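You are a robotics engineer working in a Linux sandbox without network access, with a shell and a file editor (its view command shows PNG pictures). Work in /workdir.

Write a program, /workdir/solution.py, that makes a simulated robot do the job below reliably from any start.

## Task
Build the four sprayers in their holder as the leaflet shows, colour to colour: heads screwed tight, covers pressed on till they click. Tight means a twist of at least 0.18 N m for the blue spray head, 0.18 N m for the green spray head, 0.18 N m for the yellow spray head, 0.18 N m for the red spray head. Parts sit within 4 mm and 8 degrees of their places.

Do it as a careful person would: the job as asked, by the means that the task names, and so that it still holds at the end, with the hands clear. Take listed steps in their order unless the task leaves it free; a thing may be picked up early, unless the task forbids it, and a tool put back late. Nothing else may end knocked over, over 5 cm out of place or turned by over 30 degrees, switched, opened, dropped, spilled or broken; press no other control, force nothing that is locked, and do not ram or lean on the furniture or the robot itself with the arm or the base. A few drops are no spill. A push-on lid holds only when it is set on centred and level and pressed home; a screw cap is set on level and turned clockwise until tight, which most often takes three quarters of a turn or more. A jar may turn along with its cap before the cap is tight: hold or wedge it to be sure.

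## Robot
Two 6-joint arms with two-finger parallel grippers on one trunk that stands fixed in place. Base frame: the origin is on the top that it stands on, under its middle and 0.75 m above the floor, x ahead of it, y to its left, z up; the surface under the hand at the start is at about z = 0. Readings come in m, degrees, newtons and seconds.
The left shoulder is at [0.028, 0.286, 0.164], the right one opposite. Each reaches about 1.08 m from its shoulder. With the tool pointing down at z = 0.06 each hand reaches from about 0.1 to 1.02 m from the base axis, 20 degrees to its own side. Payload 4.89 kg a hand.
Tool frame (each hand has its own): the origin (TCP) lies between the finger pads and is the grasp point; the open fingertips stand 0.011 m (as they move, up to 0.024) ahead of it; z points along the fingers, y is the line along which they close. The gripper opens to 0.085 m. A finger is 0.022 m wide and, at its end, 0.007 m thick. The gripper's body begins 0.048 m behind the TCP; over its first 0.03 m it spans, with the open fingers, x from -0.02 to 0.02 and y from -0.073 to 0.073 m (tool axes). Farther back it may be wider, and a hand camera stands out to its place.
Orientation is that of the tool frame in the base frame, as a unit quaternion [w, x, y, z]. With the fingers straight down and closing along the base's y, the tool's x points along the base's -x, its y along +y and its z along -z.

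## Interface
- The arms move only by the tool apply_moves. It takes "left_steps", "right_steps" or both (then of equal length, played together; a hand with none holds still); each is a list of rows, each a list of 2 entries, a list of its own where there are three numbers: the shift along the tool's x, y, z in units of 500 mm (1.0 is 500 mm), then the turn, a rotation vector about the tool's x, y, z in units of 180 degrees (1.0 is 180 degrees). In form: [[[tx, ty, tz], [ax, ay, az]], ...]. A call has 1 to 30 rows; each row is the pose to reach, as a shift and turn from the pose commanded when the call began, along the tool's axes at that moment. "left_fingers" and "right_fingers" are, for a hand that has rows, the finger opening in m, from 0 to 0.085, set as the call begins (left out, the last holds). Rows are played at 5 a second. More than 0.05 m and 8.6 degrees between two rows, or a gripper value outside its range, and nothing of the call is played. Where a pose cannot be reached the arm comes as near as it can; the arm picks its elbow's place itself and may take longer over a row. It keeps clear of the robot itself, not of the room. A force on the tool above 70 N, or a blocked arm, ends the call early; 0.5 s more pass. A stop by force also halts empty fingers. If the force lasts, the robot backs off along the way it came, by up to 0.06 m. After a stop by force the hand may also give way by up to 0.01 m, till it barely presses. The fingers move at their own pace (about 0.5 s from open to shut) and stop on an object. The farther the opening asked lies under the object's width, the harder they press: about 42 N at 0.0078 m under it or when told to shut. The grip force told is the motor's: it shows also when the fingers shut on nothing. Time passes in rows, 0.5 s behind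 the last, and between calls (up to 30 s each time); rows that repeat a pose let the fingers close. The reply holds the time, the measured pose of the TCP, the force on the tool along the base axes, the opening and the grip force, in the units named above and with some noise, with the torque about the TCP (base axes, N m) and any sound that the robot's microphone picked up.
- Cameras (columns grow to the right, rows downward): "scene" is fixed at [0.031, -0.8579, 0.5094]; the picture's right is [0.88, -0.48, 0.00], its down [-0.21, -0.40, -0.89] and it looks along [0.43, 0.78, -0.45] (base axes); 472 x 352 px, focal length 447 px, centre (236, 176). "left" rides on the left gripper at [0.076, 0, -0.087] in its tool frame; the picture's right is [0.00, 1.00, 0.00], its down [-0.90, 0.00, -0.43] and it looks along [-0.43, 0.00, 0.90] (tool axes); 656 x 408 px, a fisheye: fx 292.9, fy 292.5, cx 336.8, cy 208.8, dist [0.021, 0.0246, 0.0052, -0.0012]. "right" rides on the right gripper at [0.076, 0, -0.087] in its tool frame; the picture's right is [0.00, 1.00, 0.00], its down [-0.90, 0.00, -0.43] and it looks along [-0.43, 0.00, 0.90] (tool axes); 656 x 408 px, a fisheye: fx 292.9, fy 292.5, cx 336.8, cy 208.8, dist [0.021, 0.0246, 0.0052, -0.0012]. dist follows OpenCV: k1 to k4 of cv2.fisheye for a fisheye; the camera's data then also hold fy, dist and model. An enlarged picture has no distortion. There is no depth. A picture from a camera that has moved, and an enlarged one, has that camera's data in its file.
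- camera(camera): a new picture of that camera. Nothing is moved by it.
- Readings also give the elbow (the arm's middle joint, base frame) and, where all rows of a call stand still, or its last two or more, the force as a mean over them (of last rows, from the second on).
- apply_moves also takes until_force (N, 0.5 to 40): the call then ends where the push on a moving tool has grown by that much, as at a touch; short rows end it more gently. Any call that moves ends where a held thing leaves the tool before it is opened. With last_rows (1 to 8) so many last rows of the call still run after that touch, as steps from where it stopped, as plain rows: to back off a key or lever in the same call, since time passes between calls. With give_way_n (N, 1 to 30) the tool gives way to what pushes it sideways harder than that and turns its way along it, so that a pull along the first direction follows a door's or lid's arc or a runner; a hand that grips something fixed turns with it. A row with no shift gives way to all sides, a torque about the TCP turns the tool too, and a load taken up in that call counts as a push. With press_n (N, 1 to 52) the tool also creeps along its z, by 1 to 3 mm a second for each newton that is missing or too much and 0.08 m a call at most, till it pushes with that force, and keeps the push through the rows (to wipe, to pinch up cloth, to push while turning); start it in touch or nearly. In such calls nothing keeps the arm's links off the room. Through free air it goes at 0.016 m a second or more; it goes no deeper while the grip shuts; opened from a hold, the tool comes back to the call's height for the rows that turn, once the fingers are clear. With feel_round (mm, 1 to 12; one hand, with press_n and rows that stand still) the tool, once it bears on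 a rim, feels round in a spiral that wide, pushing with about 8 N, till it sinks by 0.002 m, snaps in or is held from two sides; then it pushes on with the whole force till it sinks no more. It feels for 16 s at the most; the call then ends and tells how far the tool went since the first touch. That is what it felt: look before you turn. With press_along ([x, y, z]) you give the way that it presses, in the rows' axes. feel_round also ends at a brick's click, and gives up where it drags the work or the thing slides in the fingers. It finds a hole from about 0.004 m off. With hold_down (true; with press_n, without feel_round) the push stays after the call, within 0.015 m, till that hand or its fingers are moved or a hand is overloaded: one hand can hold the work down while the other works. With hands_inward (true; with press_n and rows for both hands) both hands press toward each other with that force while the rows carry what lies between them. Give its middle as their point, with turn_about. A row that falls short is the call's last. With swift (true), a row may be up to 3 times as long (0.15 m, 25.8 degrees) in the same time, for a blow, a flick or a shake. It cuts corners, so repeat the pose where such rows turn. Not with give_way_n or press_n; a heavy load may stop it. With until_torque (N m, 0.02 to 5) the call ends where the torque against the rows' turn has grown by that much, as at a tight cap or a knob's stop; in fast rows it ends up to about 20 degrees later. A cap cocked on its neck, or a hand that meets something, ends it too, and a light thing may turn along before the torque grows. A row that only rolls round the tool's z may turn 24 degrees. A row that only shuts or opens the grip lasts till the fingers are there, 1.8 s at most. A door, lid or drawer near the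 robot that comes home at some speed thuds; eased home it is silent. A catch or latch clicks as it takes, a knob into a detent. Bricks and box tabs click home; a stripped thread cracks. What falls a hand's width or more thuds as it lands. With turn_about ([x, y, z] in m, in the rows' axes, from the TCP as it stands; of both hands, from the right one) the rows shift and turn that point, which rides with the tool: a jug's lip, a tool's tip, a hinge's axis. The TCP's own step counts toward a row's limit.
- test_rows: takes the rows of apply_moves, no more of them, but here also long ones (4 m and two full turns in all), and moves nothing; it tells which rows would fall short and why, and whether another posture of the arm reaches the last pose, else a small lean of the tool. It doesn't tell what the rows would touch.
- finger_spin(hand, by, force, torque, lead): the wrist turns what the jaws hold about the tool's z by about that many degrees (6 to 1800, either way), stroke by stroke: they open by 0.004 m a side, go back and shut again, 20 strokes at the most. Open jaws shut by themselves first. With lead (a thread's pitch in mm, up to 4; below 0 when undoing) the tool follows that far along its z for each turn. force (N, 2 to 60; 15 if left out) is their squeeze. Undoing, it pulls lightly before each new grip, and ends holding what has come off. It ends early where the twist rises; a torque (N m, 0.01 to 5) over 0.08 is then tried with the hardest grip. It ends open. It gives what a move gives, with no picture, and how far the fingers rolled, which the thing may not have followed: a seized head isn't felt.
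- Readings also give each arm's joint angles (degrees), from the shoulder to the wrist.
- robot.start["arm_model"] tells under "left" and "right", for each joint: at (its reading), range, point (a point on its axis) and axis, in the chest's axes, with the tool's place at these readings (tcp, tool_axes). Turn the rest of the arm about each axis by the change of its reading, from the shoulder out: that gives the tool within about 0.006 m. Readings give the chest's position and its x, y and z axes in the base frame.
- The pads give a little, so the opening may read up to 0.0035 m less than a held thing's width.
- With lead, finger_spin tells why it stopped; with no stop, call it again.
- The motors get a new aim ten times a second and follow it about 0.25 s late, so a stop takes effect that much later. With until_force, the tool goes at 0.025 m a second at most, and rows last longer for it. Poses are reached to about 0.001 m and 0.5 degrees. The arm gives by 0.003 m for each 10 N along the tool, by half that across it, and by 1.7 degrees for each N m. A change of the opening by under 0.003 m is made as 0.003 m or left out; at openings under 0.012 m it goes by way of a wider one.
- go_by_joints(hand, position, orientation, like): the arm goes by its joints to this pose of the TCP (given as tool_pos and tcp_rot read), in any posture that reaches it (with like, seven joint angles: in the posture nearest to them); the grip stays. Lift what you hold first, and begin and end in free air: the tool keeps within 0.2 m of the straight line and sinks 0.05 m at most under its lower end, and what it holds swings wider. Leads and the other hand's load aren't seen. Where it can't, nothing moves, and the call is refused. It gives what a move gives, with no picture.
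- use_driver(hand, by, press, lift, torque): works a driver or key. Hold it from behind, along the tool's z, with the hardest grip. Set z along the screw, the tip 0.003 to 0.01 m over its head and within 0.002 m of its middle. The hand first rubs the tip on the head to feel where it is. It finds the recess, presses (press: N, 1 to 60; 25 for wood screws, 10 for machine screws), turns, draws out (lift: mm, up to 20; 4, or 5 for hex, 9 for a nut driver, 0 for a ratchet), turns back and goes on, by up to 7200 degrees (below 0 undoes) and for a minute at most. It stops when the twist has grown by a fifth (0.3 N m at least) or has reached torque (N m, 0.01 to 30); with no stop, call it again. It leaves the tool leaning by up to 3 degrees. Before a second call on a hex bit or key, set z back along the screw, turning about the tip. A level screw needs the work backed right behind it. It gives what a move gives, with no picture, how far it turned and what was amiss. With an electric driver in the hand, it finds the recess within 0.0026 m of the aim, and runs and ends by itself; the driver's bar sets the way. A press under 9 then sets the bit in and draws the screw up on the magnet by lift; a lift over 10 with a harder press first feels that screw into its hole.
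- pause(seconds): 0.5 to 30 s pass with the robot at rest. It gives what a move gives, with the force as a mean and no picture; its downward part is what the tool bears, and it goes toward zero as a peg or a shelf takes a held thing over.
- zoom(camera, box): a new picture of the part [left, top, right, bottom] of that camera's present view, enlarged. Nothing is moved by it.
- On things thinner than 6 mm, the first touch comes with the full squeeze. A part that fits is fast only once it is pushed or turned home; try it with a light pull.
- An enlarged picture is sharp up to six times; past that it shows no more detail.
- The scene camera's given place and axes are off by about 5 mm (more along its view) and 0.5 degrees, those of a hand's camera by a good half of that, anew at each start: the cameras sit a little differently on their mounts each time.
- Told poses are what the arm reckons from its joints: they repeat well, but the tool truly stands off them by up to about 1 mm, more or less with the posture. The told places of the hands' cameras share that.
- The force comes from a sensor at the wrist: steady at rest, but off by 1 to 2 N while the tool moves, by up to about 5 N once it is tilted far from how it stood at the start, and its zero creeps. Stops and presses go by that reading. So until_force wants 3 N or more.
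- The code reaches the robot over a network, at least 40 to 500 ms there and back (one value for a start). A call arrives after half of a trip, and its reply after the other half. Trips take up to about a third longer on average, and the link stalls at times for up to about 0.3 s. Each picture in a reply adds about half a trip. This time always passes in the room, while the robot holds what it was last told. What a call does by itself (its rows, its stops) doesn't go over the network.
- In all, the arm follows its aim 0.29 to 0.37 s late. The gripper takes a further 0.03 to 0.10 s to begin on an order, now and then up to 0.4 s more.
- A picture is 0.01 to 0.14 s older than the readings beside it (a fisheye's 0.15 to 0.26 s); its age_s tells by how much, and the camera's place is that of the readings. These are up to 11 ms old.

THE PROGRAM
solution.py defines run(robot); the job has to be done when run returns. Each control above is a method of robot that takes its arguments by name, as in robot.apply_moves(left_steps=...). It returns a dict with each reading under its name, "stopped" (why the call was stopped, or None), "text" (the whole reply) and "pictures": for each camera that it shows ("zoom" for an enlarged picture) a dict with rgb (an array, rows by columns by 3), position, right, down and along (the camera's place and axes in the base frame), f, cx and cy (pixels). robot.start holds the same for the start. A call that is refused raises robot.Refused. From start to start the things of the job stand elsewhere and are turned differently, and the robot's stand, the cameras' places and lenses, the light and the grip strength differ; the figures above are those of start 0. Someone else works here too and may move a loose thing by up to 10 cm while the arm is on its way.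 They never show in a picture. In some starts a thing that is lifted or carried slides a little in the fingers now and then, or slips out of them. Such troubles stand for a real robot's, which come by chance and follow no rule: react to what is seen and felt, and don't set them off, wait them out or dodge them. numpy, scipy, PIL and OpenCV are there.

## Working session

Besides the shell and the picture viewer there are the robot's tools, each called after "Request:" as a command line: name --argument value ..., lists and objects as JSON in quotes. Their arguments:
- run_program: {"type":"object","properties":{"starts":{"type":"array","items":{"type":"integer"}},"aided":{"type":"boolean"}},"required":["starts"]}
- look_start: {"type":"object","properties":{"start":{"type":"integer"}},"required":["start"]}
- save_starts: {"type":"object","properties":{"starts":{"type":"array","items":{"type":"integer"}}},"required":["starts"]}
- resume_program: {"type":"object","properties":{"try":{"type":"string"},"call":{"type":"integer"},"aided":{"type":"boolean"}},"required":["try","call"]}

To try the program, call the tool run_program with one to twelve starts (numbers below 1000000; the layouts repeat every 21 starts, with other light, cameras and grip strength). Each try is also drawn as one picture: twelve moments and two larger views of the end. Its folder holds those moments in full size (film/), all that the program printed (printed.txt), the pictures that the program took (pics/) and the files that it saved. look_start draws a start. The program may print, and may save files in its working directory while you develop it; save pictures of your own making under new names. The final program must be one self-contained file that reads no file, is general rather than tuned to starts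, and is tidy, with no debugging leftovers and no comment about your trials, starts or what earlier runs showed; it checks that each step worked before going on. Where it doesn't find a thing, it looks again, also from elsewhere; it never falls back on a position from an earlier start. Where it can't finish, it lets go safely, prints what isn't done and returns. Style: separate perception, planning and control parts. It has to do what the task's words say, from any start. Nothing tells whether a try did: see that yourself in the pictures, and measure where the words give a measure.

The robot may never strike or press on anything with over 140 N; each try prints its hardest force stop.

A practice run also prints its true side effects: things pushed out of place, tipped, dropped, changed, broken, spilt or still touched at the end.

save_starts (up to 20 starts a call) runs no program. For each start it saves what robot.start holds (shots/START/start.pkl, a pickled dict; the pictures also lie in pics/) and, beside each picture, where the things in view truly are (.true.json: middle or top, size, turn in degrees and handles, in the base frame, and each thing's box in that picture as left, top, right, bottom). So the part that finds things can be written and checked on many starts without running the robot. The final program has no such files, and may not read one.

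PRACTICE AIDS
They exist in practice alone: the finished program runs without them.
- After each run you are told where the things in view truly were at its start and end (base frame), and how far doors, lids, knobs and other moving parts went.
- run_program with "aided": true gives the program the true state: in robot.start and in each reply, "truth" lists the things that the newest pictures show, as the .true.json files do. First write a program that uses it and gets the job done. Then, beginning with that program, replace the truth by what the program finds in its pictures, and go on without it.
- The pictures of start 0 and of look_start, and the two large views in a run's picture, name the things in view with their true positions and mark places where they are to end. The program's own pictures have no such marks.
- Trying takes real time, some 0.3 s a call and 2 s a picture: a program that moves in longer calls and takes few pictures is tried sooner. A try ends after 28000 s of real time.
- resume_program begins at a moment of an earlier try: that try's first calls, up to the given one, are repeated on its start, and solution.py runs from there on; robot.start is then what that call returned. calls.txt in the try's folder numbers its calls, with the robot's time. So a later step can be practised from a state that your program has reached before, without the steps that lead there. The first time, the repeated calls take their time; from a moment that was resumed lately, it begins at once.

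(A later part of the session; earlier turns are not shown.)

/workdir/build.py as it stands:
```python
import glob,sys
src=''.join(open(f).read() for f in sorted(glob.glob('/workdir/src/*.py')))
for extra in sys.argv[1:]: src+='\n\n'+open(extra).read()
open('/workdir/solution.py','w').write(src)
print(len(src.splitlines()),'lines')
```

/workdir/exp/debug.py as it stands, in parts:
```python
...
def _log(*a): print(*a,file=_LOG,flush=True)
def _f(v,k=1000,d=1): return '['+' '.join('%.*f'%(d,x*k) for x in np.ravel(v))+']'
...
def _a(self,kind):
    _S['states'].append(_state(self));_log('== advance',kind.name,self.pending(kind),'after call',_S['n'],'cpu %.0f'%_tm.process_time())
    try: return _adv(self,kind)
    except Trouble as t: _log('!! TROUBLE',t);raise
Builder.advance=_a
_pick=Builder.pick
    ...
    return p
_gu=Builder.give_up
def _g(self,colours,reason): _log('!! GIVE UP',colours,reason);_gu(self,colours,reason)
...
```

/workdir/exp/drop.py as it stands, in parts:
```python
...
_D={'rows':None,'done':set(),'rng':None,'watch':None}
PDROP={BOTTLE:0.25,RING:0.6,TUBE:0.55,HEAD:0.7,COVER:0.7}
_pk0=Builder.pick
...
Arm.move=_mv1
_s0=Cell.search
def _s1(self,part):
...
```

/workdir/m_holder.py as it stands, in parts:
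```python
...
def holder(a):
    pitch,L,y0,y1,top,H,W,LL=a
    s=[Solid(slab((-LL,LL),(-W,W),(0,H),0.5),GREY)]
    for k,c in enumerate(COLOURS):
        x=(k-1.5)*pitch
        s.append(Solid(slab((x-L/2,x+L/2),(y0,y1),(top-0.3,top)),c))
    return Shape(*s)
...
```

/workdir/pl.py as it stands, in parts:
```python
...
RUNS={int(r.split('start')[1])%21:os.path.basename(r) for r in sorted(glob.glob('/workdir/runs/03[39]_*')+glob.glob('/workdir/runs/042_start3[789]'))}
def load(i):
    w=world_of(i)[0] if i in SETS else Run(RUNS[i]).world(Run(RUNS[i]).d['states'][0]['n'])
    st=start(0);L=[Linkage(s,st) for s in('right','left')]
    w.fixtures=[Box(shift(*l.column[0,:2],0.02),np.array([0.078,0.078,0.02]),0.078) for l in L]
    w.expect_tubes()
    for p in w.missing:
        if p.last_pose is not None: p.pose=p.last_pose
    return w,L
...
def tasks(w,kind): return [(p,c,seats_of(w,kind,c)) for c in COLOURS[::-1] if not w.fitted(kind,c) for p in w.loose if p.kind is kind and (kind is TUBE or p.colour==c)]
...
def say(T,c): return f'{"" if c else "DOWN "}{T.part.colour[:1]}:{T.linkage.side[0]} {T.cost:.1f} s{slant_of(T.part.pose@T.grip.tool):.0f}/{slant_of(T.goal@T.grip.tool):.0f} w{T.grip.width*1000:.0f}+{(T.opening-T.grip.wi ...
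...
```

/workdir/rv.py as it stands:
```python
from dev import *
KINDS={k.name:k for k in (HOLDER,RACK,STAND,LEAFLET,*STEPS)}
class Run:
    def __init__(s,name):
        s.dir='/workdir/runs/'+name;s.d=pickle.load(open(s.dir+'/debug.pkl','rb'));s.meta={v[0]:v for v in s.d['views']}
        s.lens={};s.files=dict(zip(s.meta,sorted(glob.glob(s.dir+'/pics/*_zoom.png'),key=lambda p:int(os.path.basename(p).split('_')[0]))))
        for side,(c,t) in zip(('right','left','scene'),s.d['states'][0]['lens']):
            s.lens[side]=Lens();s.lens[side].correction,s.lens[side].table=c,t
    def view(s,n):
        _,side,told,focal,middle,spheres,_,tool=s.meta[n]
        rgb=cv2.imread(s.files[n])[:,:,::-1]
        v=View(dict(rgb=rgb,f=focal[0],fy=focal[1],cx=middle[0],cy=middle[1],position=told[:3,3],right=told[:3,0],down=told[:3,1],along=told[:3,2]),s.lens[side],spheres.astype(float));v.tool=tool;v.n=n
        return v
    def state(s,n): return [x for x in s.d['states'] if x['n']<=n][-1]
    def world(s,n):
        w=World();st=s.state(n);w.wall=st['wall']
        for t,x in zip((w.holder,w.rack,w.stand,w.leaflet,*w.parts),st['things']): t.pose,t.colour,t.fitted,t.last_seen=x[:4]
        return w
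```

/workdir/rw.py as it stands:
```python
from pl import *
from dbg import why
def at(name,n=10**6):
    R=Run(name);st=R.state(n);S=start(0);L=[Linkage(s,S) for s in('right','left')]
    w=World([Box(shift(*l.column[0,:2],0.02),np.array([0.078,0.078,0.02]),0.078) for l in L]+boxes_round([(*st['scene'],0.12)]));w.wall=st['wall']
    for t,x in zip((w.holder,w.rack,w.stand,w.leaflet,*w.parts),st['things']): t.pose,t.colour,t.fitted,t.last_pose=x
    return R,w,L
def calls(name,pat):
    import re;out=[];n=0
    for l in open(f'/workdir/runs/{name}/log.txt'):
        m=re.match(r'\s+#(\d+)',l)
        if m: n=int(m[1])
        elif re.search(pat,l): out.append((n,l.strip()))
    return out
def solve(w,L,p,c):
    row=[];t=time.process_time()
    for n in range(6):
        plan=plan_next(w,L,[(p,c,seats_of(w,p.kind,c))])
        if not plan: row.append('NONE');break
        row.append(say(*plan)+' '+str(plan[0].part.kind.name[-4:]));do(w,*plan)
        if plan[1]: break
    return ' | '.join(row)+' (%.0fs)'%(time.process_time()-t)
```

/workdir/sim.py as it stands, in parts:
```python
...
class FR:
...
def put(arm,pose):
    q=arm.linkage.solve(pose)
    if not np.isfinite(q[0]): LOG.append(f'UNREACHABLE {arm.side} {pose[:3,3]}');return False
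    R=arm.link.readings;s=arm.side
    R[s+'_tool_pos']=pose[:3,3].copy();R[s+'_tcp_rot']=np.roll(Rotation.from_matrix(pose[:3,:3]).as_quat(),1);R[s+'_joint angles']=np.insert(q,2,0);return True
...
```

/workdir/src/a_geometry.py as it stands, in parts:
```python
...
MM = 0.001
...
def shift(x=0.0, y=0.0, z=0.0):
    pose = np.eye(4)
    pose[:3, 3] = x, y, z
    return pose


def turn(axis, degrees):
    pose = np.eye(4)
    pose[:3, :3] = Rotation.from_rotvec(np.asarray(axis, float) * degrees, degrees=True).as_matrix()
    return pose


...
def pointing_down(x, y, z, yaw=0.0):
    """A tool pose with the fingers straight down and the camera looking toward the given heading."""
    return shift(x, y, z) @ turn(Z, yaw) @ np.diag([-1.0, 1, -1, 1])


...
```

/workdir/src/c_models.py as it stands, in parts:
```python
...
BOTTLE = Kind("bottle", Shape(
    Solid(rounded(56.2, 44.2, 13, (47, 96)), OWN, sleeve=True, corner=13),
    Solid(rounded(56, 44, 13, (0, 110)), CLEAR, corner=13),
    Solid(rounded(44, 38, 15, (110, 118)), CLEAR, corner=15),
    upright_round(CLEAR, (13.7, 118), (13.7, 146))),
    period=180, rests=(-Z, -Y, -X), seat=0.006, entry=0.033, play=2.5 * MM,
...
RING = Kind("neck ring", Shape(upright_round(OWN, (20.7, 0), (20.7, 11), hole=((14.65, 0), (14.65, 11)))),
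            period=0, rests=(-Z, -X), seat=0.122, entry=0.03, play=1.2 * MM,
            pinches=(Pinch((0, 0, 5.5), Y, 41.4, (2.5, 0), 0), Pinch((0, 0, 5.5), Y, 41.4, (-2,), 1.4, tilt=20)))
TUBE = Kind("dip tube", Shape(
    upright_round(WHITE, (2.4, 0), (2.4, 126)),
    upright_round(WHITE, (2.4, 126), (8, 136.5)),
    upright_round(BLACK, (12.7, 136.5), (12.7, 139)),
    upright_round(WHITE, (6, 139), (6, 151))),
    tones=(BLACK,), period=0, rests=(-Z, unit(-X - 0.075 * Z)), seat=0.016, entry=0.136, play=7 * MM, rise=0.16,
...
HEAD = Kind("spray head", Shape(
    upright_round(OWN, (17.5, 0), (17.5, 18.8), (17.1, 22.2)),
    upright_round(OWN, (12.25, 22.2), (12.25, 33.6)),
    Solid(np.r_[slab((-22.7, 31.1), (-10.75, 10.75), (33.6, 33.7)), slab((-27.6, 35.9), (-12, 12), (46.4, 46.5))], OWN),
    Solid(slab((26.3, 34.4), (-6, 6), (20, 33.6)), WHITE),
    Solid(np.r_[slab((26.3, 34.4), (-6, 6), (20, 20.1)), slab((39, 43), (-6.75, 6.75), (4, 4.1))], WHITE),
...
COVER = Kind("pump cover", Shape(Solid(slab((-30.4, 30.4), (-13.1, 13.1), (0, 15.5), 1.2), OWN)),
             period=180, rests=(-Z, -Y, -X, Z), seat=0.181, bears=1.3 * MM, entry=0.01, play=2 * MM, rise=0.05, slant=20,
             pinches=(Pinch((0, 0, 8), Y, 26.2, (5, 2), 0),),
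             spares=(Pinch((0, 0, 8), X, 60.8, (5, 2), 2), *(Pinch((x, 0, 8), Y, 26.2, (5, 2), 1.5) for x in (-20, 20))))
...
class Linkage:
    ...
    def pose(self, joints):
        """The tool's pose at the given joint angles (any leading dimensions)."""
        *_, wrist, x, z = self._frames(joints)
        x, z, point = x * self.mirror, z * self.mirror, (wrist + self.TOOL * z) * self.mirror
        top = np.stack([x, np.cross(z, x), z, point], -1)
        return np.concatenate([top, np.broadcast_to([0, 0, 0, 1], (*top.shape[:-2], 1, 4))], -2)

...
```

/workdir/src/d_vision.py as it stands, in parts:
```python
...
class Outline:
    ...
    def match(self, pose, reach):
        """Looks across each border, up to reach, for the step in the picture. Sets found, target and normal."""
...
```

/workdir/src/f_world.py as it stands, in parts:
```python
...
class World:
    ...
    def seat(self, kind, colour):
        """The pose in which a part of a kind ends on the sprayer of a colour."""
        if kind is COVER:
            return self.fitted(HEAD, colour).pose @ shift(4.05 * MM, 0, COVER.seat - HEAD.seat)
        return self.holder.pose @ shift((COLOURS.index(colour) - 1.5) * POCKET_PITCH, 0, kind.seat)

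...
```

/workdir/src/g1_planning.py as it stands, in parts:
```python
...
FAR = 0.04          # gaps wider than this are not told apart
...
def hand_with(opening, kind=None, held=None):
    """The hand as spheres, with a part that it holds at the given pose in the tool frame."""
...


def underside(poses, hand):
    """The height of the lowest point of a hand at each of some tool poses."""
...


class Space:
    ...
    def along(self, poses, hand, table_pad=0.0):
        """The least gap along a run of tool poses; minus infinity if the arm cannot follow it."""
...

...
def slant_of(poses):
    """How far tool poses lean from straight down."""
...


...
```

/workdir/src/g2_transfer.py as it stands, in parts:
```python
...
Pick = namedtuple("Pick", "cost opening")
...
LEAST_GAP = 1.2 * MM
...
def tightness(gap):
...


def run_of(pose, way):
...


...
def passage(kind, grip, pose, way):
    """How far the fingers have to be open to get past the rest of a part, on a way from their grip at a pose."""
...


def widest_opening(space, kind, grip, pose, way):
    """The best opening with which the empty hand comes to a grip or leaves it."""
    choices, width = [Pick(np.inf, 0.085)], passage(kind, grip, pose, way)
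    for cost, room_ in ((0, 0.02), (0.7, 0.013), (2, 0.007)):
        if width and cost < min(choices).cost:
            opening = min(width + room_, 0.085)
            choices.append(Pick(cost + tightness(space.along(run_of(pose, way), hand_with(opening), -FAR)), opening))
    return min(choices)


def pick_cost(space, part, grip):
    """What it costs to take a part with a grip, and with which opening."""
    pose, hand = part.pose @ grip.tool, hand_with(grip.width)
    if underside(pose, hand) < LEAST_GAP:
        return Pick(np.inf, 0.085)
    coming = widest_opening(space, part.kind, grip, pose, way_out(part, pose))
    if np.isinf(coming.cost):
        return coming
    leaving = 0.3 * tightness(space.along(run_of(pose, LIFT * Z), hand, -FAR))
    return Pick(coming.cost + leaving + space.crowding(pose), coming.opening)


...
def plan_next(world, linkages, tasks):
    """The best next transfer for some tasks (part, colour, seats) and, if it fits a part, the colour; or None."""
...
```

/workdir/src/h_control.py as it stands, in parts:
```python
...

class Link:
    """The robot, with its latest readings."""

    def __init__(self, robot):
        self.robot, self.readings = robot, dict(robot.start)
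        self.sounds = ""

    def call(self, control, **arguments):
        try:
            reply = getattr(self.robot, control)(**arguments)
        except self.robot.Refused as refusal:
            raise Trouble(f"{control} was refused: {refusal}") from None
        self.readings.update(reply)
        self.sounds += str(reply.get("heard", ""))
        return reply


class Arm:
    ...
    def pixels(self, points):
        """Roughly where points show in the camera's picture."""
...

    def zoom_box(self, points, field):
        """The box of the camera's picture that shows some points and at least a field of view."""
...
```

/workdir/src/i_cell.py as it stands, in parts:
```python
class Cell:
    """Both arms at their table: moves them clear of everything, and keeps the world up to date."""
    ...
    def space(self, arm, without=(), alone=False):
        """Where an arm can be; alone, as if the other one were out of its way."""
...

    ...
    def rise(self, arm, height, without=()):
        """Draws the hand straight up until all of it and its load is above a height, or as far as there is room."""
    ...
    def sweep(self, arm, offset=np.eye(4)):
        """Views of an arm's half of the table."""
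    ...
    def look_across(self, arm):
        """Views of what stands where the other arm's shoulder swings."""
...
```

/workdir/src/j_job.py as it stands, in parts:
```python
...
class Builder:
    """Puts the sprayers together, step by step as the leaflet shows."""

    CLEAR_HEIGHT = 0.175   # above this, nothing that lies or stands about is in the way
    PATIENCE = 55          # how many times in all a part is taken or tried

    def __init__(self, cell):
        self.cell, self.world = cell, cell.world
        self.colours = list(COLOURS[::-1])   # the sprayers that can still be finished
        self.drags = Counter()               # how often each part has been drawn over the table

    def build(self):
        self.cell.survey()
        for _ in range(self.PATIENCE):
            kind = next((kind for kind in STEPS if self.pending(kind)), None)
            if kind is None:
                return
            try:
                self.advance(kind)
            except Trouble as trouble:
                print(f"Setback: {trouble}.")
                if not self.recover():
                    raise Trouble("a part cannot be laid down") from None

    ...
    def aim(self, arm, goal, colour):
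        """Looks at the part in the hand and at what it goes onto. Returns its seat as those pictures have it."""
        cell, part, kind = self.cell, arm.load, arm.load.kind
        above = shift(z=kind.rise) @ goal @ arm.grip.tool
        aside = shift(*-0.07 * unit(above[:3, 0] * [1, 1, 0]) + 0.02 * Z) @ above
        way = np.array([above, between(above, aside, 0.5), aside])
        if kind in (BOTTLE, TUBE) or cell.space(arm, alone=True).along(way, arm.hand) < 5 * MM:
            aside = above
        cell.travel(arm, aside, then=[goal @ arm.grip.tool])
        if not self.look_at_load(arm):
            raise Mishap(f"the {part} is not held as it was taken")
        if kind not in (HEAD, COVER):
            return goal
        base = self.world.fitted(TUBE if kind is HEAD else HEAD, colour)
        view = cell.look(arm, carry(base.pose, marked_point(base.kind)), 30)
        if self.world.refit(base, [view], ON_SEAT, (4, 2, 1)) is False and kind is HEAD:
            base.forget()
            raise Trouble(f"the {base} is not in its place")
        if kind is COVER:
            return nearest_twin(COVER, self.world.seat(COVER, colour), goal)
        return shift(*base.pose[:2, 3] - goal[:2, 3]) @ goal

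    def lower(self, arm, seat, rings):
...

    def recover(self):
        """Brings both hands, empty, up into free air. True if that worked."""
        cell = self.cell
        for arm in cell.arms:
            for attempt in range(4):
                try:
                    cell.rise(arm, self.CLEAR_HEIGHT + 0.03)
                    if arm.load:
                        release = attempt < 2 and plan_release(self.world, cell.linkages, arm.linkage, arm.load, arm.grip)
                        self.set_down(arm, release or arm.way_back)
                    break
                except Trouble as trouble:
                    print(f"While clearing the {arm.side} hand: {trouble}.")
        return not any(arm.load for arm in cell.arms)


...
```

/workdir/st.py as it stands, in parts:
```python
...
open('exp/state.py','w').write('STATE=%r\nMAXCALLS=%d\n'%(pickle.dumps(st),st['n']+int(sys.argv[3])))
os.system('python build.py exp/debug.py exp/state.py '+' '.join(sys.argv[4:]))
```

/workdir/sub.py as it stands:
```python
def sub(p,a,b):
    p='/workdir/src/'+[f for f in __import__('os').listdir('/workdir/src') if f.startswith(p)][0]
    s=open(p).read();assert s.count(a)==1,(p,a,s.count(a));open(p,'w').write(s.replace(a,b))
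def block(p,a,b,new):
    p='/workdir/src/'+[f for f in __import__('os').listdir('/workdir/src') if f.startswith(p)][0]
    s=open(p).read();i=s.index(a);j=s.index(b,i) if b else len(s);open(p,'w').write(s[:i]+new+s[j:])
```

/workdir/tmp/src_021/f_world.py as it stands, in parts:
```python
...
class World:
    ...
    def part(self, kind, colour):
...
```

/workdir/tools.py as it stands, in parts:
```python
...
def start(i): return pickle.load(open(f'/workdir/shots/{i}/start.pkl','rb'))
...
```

```bash
cd /workdir && export OMP_NUM_THREADS=1 && cat > t2.py <<'E'
from sub import *
sub('g2','''        if width and cost < min(choices).cost:
            opening = min(width + room_, 0.085)
            choices.append(Pick(cost + tightness(space.along(run_of(pose, way), hand_with(opening), -FAR)), opening))
''','''        hand = width and hand_with(opening := min(width + room_, 0.085))
        if width and cost < min(choices).cost and underside(pose, hand) > LEAST_GAP:
            choices.append(Pick(cost + tightness(space.along(run_of(pose, way), hand, -FAR)), opening))
''')
block('g2','def widest_opening(','def pick_cost(','''def widest_opening(space, kind, grip, pose, way):
    """The best opening with which the empty hand comes to a grip or leaves it."""
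    best, width = Pick(np.inf, 0.085), passage(kind, grip, pose, way)
    for cost, extra in ((0, 0.02), (0.7, 0.013), (2, 0.007)) if width else ():
        opening = min(width + extra, 0.085)
        if cost < best.cost and underside(pose, hand_with(opening)) > LEAST_GAP:
            best = min(best, Pick(cost + tightness(space.along(run_of(pose, way), hand_with(opening), -FAR)), opening))
    return best


''')
E
python t2.py; cat > t.py <<'E'
import re,glob,numpy as np
np.set_printoptions(precision=1,suppress=True)
rows=[]
for f in sorted(glob.glob('runs/045*/log.txt')+glob.glob('runs/050*/log.txt')):
    L=open(f).read().split('\n')
    for i,l in enumerate(L):
        m=re.match(r'-- lowered (\w+) spray head True calls (\d+) at \[(.*?)\] seat \[(.*?)\]',l)
        if not m: continue
        at=np.array(m[3].split(),float);seat=np.array(m[4].split(),float)
        c=re.match(r'\s+#\d+ t\d+ (\w).*?\[(.*?)\] yaw (\S+) F \[(.*?)\]',L[i-1]);yaw=np.radians(float(c[3]))
        ih=[x for x in L[i-60:i] if 'inhand' in x][-1];h=re.findall(r'\[(.*?)\]',ih);
        tx=np.array([-np.cos(yaw),-np.sin(yaw)]);ty=np.array([-np.sin(yaw),np.cos(yaw)])
        T=np.array([tx,ty])
        rows.append((f[5:16],m[1][0],c[1],round(np.degrees(yaw)),int(m[2]),T@at[:2],T@seat[:2],np.array(h[0].split(),float),np.array(h[1].split(),float)[1]))
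for r in rows[::2]: print(*r)
A=np.array([r[5] for r in rows]);S=np.array([r[6] for r in rows]);H=np.array([r[7] for r in rows])
print(A.mean(0),A.std(0),(A+S).mean(0),(A+S).std(0),np.corrcoef(np.c_[A,S,H].T).round(2)[:2]*100)
for s in 'lr':
    k=[r[2]==s for r in rows];print(s,sum(k),A[k].mean(0),A[k].std(0))
E
python t.py
```

```text
045_start26 y r -1 2 [0. 0.] [-0.8  0.3] [ 0.1 -0.7 -0.4] -0.1
045_start26 b l -1 2 [0. 0.] [-0.6  0. ] [-0.6 -0.3 -0.7] -0.2
045_start27 y l -1 10 [ 0.6 -1. ] [-0.2  0.5] [ 1.5  0.2 -0.9] -0.5
045_start27 r r -1 2 [0. 0.] [-1.2 -0.1] [ 1.9 -0.4 -0.6] 3.3
045_start29 r r -1 10 [ 0.6 -1. ] [-1.8 -0.5] [ 0.9 -0.3 -0.7] -0.3
045_start29 b l -1 2 [0. 0.] [-0.5  0.3] [-0.2  0.6 -0.5] -0.3
045_start30 r r -2 4 [ 1.2 -0. ] [-0.8  0. ] [-0.9  0.4 -0.1] 0.1
045_start30 g r -1 4 [ 1.2 -0. ] [-1.6 -0.1] [-1.4  0.2  0.2] 0.2
045_start33 r r 179 2 [0. 0.] [1.  0.3] [-0.6  0.5 -0.9] -0.6
045_start33 g r 0 4 [ 1.2 -0. ] [-1.6  0.1] [ 1.9 -0.3 -0.2] -0.2
045_start49 r l -1 4 [ 1.2 -0. ] [-0.4 -0.6] [ 0.2  0.1 -0.7] -0.4
045_start49 g r -1 2 [0. 0.] [1.  0.7] [0.4 0.6 0.1] 0.6
045_start55 r r -1 4 [ 1.2 -0. ] [-0.  -1.1] [ 5.7  0.7 -5.3] -1.4
045_start55 g r 179 2 [0. 0.] [-0.1  1.4] [ 1.  -0.2 -6.1] -0.9
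045_start56 g r -1 10 [ 0.6 -1. ] [-1.1  0.3] [ 1.5 -0.4 -0.2] -0.2
045_start56 r l 0 4 [ 1.2 -0. ] [-0.4  0.1] [ 1.3 -0.6  0. ] -0.0
045_start57 y r 0 2 [0. 0.] [-0.7 -0.9] [-0.7 -0.3 -1.2] -0.5
045_start57 b r -1 2 [0. 0.] [-1.4 -0.9] [ 0.4 -0.4 -0.8] -0.2
045_start58 r r 179 4 [ 1.2 -0. ] [0.1 0.9] [-0.2  0.4 -0.4] -0.2
045_start58 g r -1 10 [ 0.6 -1. ] [-0.8  0. ] [ 1.8 -0.3 -0.2] -0.3
045_start59 g r 179 36 [-1.2  2.1] [-0.3 -0.4] [ 0.   0.4 -0.2] -0.1
045_start59 b r 179 14 [-0.6 -1. ] [ 0.2 -0.6] [-0.3 -0.9 -0.8] -0.6
045_start60 y r 179 6 [-1.2  0. ] [-1.1 -1.1] [-0.  -0.2 -0.9] -0.6
045_start60 b l -1 2 [0. 0.] [-0.5 -0.1] [-0.1  0.1 -0.4] -0.2
050_start63 y l -1 10 [ 0.6 -1. ] [-0.4  0.2] [ 0.7 -0.1 -0.2] 0.0
050_start63 b r -1 4 [ 1.2 -0. ] [-1.2  0.4] [ 0.9 -0.  -0.5] -0.5
050_start64 y l -1 4 [ 1.2 -0. ] [-0.5  0.4] [-0.5 -0.7 -0.2] -0.2
050_start64 b r 179 2 [0. 0.] [-0.2 -0.6] [ 1.1  0.5 -0.8] -0.5
050_start65 g r -1 10 [ 0.6 -1. ] [ 1.8 -0.1] [-0.   0.7 -0.2] -0.2
050_start65 r l -2 8 [0.6 1. ] [-1.2 -0.9] [-0.9  0.9 -0.3] -0.1
050_start66 b r 180 2 [0. 0.] [-0.9  0.7] [ 0.6  0.3 -0.6] -0.4
050_start66 g r -1 2 [0. 0.] [0.3 0.7] [-0.5  0.6 -0.3] -0.3
050_start67 y l -1 4 [ 1.2 -0. ] [-0.2 -1.2] [-0.2  0.6  2. ] 2.3
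050_start67 g r 0 10 [ 0.6 -1. ] [0.  1.1] [-0.4 -0.2 -0.2] -0.2
050_start70 y l -1 2 [0. 0.] [-0.4  0.8] [ 0.1  0.2 -0.5] -0.3
050_start70 b r 0 4 [ 1.2 -0. ] [-0.6  0.7] [ 0.7  0.1 -1.3] 3.0
050_start73 y l -1 4 [ 1.2 -0. ] [0.3 0.5] [ 2.6  0.7 -0.2] -0.1
050_start73 b r 179 8 [0.6 1. ] [ 0.1 -0.1] [-0.3  0.7 -0.6] -0.6
050_start74 y r -1 4 [ 1.2 -0. ] [0.7 0.9] [ 1.8  0.6 -1.4] -2.7
050_start74 g r -1 10 [ 0.6 -1. ] [0.1 1.9] [ 2.5  0.8 -0.2] -0.2
050_start77 y r -1 2 [0. 0.] [-0.4  0.2] [ 0.7  0.7 -0.3] -0.2
050_start77 b r -1 2 [0. 0.] [0.  0.6] [ 0.3  0.9 -0.2] -0.1
050_start80 y l 179 4 [ 1.2 -0. ] [0.5 0.1] [ 0.3 -0.4 -0.2] -0.4
050_start80 b r 179 10 [ 0.6 -1. ] [-0.4  0.1] [-0.1 -0.2 -0.4] -0.4
050_start81 y r 179 2 [0. 0.] [-0.5  0.1] [ 0.4 -0.1 -0.5] -0.5
050_start81 b l -1 12 [-0.6  1. ] [-0.4  0.8] [-0.5  0.9 -0.3] -0.3
[ 0.5 -0.1] [0.7 0.6] [ 0.2 -0. ] [0.9 0.7] [[100. -16.  -8.   0.  10.   6.  15.]
 [-16. 100.  -3. -25. -12.  20.  -4.]]
l 23 [ 0.6 -0.1] [0.6 0.5]
r 68 [ 0.4 -0.1] [0.7 0.6]
```

```bash
cd /workdir && export OMP_NUM_THREADS=1 && cat > t2.py <<'E'
from sub import *
sub('j_','''        return shift(*base.pose[:2, 3] - goal[:2, 3]) @ goal
''','''        return shift(*base.pose[:2, 3] - goal[:2, 3] + self.PARALLAX * above[:2, 0]) @ goal
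''')
sub('j_','''taken or tried
''','''taken or tried
    PARALLAX = 0.6 * MM    # a neck is this much nearer to the hand's camera than it looks
''')
sub('j_','''            except Trouble as trouble:
                print(f"Setback: {trouble}.")''','''            except SETBACKS as trouble:
                print(f"Setback: {trouble}.")''')
sub('j_','''    def recover(self):
        """Brings both hands, empty, up into free air. True if that worked."""''','''    def recover(self, height=CLEAR_HEIGHT + 0.03):
        """Brings both hands, empty, up into free air. True if that worked."""''')
sub('j_','''                    cell.rise(arm, self.CLEAR_HEIGHT + 0.03)
''','''                    cell.rise(arm, height)
''')
sub('j_','''                except Trouble as trouble:
                    print(f"While''','''                except SETBACKS as trouble:
                    print(f"While''')
sub('j_','''    except Trouble as trouble:
        print(f"Stopped: {trouble}.")
    builder.recover()''','''    except SETBACKS as trouble:
        print(f"Stopped: {trouble}.")
    builder.recover(0.32)''')
sub('h_','''class Link:''','''SETBACKS = (Trouble, ValueError, ArithmeticError)   # pictures that show too little can leave a sum without an answer


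class Link:''')
s=open('exp/drop.py').read();open('exp/drop.py','w').write(s[:s.index('_s0=Cell.search')].replace('PDROP={BOTTLE:0.25,RING:0.6,TUBE:0.55,HEAD:0.7,COVER:0.7}','PDROP={BOTTLE:0.2,RING:0.35,TUBE:0.35,HEAD:0.4,COVER:0.4}'))
s=open('exp/debug.py').read()
s=s.replace("_gu=Builder.give_up","""_dr=Builder.drag
def _d2(self,d): _log('-- drag',d.part,_f(d.part.centre,d=0),d.linkage.side,'slant %.0f'%slant_of(d.tool),_f(d.way,d=0));_dr(self,d)
Builder.drag=_d2
_gu=Builder.give_up""").replace("    except Trouble as t: _log('!! TROUBLE',t);raise","    except Trouble as t: _log('!! TROUBLE',t);raise\n    except Exception: _log('!! TROUBLE BUG',_tb.format_exc());raise")
open('exp/debug.py','w').write(s)
E
python t2.py; cat > t.py <<'E'
from sim import *
import sim
for i in (82,166,19):
  sim.S0=start(i)
  c=Cell(FR());w=c.world
  ST.update(rows=0,calls=0,w=0,drop=None)
  r,l=c.arms
  put(l,shift(z=0.45-l.pose[2,3])@l.pose);l.aim=l.pose
  put(r,pointing_down(0.345,0.14,0.23,-89.8));r.aim=r.pose
  w.holder.pose=shift(0.345,0.13,0)@turn(Z,-90)
  Cell.look=lambda s,a,p,f=40:(a.pose[:3,3].round(2),a.pixels(p).round(),np.round(a.zoom_box(p,f)))
  t=time.process_time();print(c.look_across(r),time.process_time()-t)
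  c.unseen=[];print(len(c.sweep(l)),time.process_time()-t)
E
python t.py; timeout 500 python pl.py 2>&1 | tail -70
```

```text
[(array([0.3 , 0.05, 0.42]), array([[309., 279.]]), array([140., 174., 478., 384.])), (array([0.4 , 0.12, 0.42]), array([[371., 275.]]), array([202., 170., 540., 380.])), (array([0.45, 0.  , 0.42]), array([[359., 320.]]), array([191., 197., 528., 407.]))] 5.658118179
8 5.823550861999999
[(array([0.3 , 0.05, 0.42]), array([[309., 279.]]), array([140., 174., 478., 384.])), (array([0.4 , 0.12, 0.42]), array([[371., 275.]]), array([202., 170., 540., 380.])), (array([0.45, 0.  , 0.42]), array([[359., 320.]]), array([191., 197., 528., 407.]))] 0.04977206000000045
8 0.1925922990000002
[(array([0.3 , 0.05, 0.42]), array([[309., 279.]]), array([140., 174., 478., 384.])), (array([0.4 , 0.12, 0.42]), array([[371., 275.]]), array([202., 170., 540., 380.])), (array([ 0.45, -0.  ,  0.42]), array([[359., 320.]]), array([191., 197., 528., 407.]))] 0.04774761400000038
8 0.20314507100000068
== 0
  ottle y:r 3.1 s10/10 w44+20 (0s)
  cover DOWN g:r 2.5 s0/0 w61+20 | DOWN b:l 4.7 s20/20 w61+20 (4s)
== 1
   ring r:r 3.5 s0/0 w41+20 | b:l 4.3 s20/20 w41+20 (5s)
  cover DOWN g:l 3.9 s20/20 w26+20 (3s)
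== 2
   head DOWN r:l 0.8 s10/10 w24+20 (1s)
  cover DOWN r:r 2.9 s10/10 w61+20 (2s)
== 3
   ring r:r 4.5 s20/20 w41+20 (7s)
   head DOWN r:r 1.2 s10/10 w24+20 | DOWN g:r 3.8 s10/10 w24+20 (1s)
  cover DOWN r:l 2.3 s10/10 w26+20 | DOWN g:r 3.1 s30/30 w26+20 (3s)
== 4
   ring b:r 5.0 s20/20 w41+20 (6s)
   head DOWN g:r 3.7 s0/0 w78+7 | DOWN g:r 8.3 s40/60 w78+7 (2s)
== 5
   ring b:l 4.5 s20/20 w41+20 (4s)
   head DOWN r:r 4.3 s8/0 w78+7 | DOWN r:l 7.7 s40/60 w78+7 (2s)
  cover DOWN g:r 4.1 s30/30 w26+20 (1s)
== 6
   ring DOWN r:r 8.2 s50/50 w41+13 (36s)
   head DOWN r:r 5.8 s20/20 w78+7 | DOWN b:r 3.9 s40/40 w24+20 (3s)
== 7
   ring y:l 3.9 s10/10 w41+20 (12s)
  cover DOWN r:l 10.1 s40/40 w61+20 | DOWN y:r 5.3 s30/30 w61+20 | DOWN b:r 3.0 s10/10 w26+20 (5s)
== 8
   head DOWN g:r 6.9 s20/20 w78+7 | DOWN g:r 9.0 s40/60 w78+7 (4s)
== 9
  cover r:l 3.2 s10/10 w26+20 | DOWN y:r 5.9 s30/30 w61+20 (3s)
== 10
   ring g:l 4.3 s20/20 w41+20 (13s)
  cover DOWN y:r 2.9 s10/10 w61+20 (3s)
== 11
   head DOWN g:r 1.6 s9/20 w24+20 (0s)
  cover DOWN y:l 6.6 s10/10 w61+20 (3s)
== 12
   ring r:r 3.8 s10/10 w41+20 (9s)
   head DOWN g:r 0.9 s10/10 w24+20 | DOWN b:r 1.9 s10/10 w24+20 (1s)
  cover DOWN g:r 5.1 s20/20 w61+20 (3s)
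== 13
  cover DOWN b:r 5.2 s0/0 w61+20 (2s)
== 14
   ring r:l 3.0 s10/10 w41+20 | g:l 3.4 s10/10 w41+20 | NONE | y:r 99.0 s180/180 w0+0 (35s)
== 15
   ring y:l 4.1 s10/10 w41+20 (17s)
   head DOWN b:r 5.0 s20/20 w78+7 (1s)
  cover DOWN y:l 4.5 s20/20 w61+20 (4s)
== 16
   tube DOWN :l 11.8 s30/33 w5+13 | :r 7.9 s26/60 w5+20 (28s)
   head b:r 3.5 s0/0 w24+20 | DOWN r:r 5.9 s10/10 w57+13 | DOWN r:r 7.5 s40/60 w78+7 | r:r 3.1 s0/0 w24+20 | DOWN y:r 6.9 s40/40 w24+13 | DOWN g:r 0.8 s10/10 w24+20 (4s)
  cover DOWN r:l 2.8 s10/10 w61+20 | DOWN g:l 5.1 s30/30 w61+20 (7s)
== 17
   head DOWN y:l 0.8 s10/10 w24+20 | DOWN b:r 1.2 s10/10 w24+20 (1s)
  cover g:r 5.4 s0/0 w26+13 (1s)
== 18
   ring g:l 4.5 s20/20 w41+20 | NONE | y:r 99.0 s97/180 w0+0 (21s)
== 19
   head b:l 4.2 s4/0 w24+20 (0s)
  cover DOWN b:l 6.6 s30/30 w61+20 (1s)
```

```bash
cd /workdir && export OMP_NUM_THREADS=1 && grep -hE "^-- pick dip" runs/045_start58/log.txt runs/050_start74/log.txt runs/050_start66/log.txt| cut -c1-150; cat > t.py <<'E'
from rw import *
w,L=load(16);print(16 in SETS,RUNS.get(16),[ (p.centre*1000).round() for p in w.parts if p.kind is TUBE],w.holder.centre,w.rack.centre)
n=[n for n,l in calls('045_start58','advance dip')]
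for k in n:
    R,w,L=at('045_start58',k);t=time.process_time();plan=plan_next(w,L,tasks(w,TUBE));print(say(*plan),time.process_time()-t)
E
python t.py
```

```text
-- pick dip tube [352 -330 83] left cost 0.6 slant 0 w 12 open 32 release 32 to [293.5 -184.1 16.1]
-- pick dip tube [421 -331 83] right cost 0.4 slant 0 w 12 open 32 release 32 to [293.5 -74.5 16.1]
-- pick dip tube [285 -330 83] left cost 0.4 slant 0 w 12 open 32 release 32 to [293.6 35.1 16.1]
-- pick dip tube [216 -330 83] left cost 0.4 slant 0 w 12 open 32 release 32 to [293.6 144.7 16.1]
-- pick dip tube [353 -380 83] right cost 0.9 slant 0 w 12 open 32 release 32 to [295.2 -234.3 16.2]
-- pick dip tube [421 -382 83] right cost 0.4 slant 0 w 12 open 32 release 32 to [295.3 -124.7 16.2]
-- pick dip tube [286 -381 83] right cost 1.3 slant 0 w 12 open 32 release 32 to [295.4 -15.1 16.2]
-- pick dip tube [216 -381 83] left cost 2.2 slant 10 w 12 open 32 release 32 to [295.5 94.5 16.2]
-- pick dip tube [351 -331 83] left cost 0.6 slant 0 w 12 open 32 release 32 to [295.1 -184.2 16.2]
-- pick dip tube [422 -331 83] right cost 0.4 slant 0 w 12 open 32 release 32 to [295.0 -74.6 16.2]
-- pick dip tube [286 -330 83] left cost 0.4 slant 0 w 12 open 32 release 32 to [294.9 35.0 16.2]
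-- pick dip tube [216 -330 83] left cost 0.4 slant 0 w 12 open 32 release 32 to [294.9 144.6 16.2]
-- pick dip tube [111 -259 8] right cost 10.5 slant 44 w 5 open 25 release 43 to [294.9 144.6 16.2]
-- pick dip tube [110 -260 9] right cost 10.5 slant 45 w 5 open 25 release 43 to [294.9 144.6 16.2]
-- pick dip tube [110 -259 9] left cost 2.5 slant 16 w 5 open 25 release 25 to [215.3 -160.0 2.5]
-- pick dip tube [140 -160 8] left cost 8.2 slant 38 w 5 open 25 release 43 to [294.9 144.6 16.2]
False 042_start37 [array([254., -73.,  43.]), array([ 286., -330.,   83.]), array([ 422., -331.,   83.]), array([ 353., -331.,   83.])] [ 0.2946 -0.0199  0.0197] [ 0.3198 -0.33    0.029 ]
:l 0.6 s0/0 w12+20 1.588277423
:r 0.4 s0/0 w12+20 0.46609972599999994
:l 0.4 s0/0 w12+20 1.1782614539999998
:l 0.4 s0/0 w12+20 0.7518657999999996
```

```bash
cd /workdir && export OMP_NUM_THREADS=1 && python build.py exp/debug.py exp/drop.py && python -c "import solution"
```

```text
2658 lines
```

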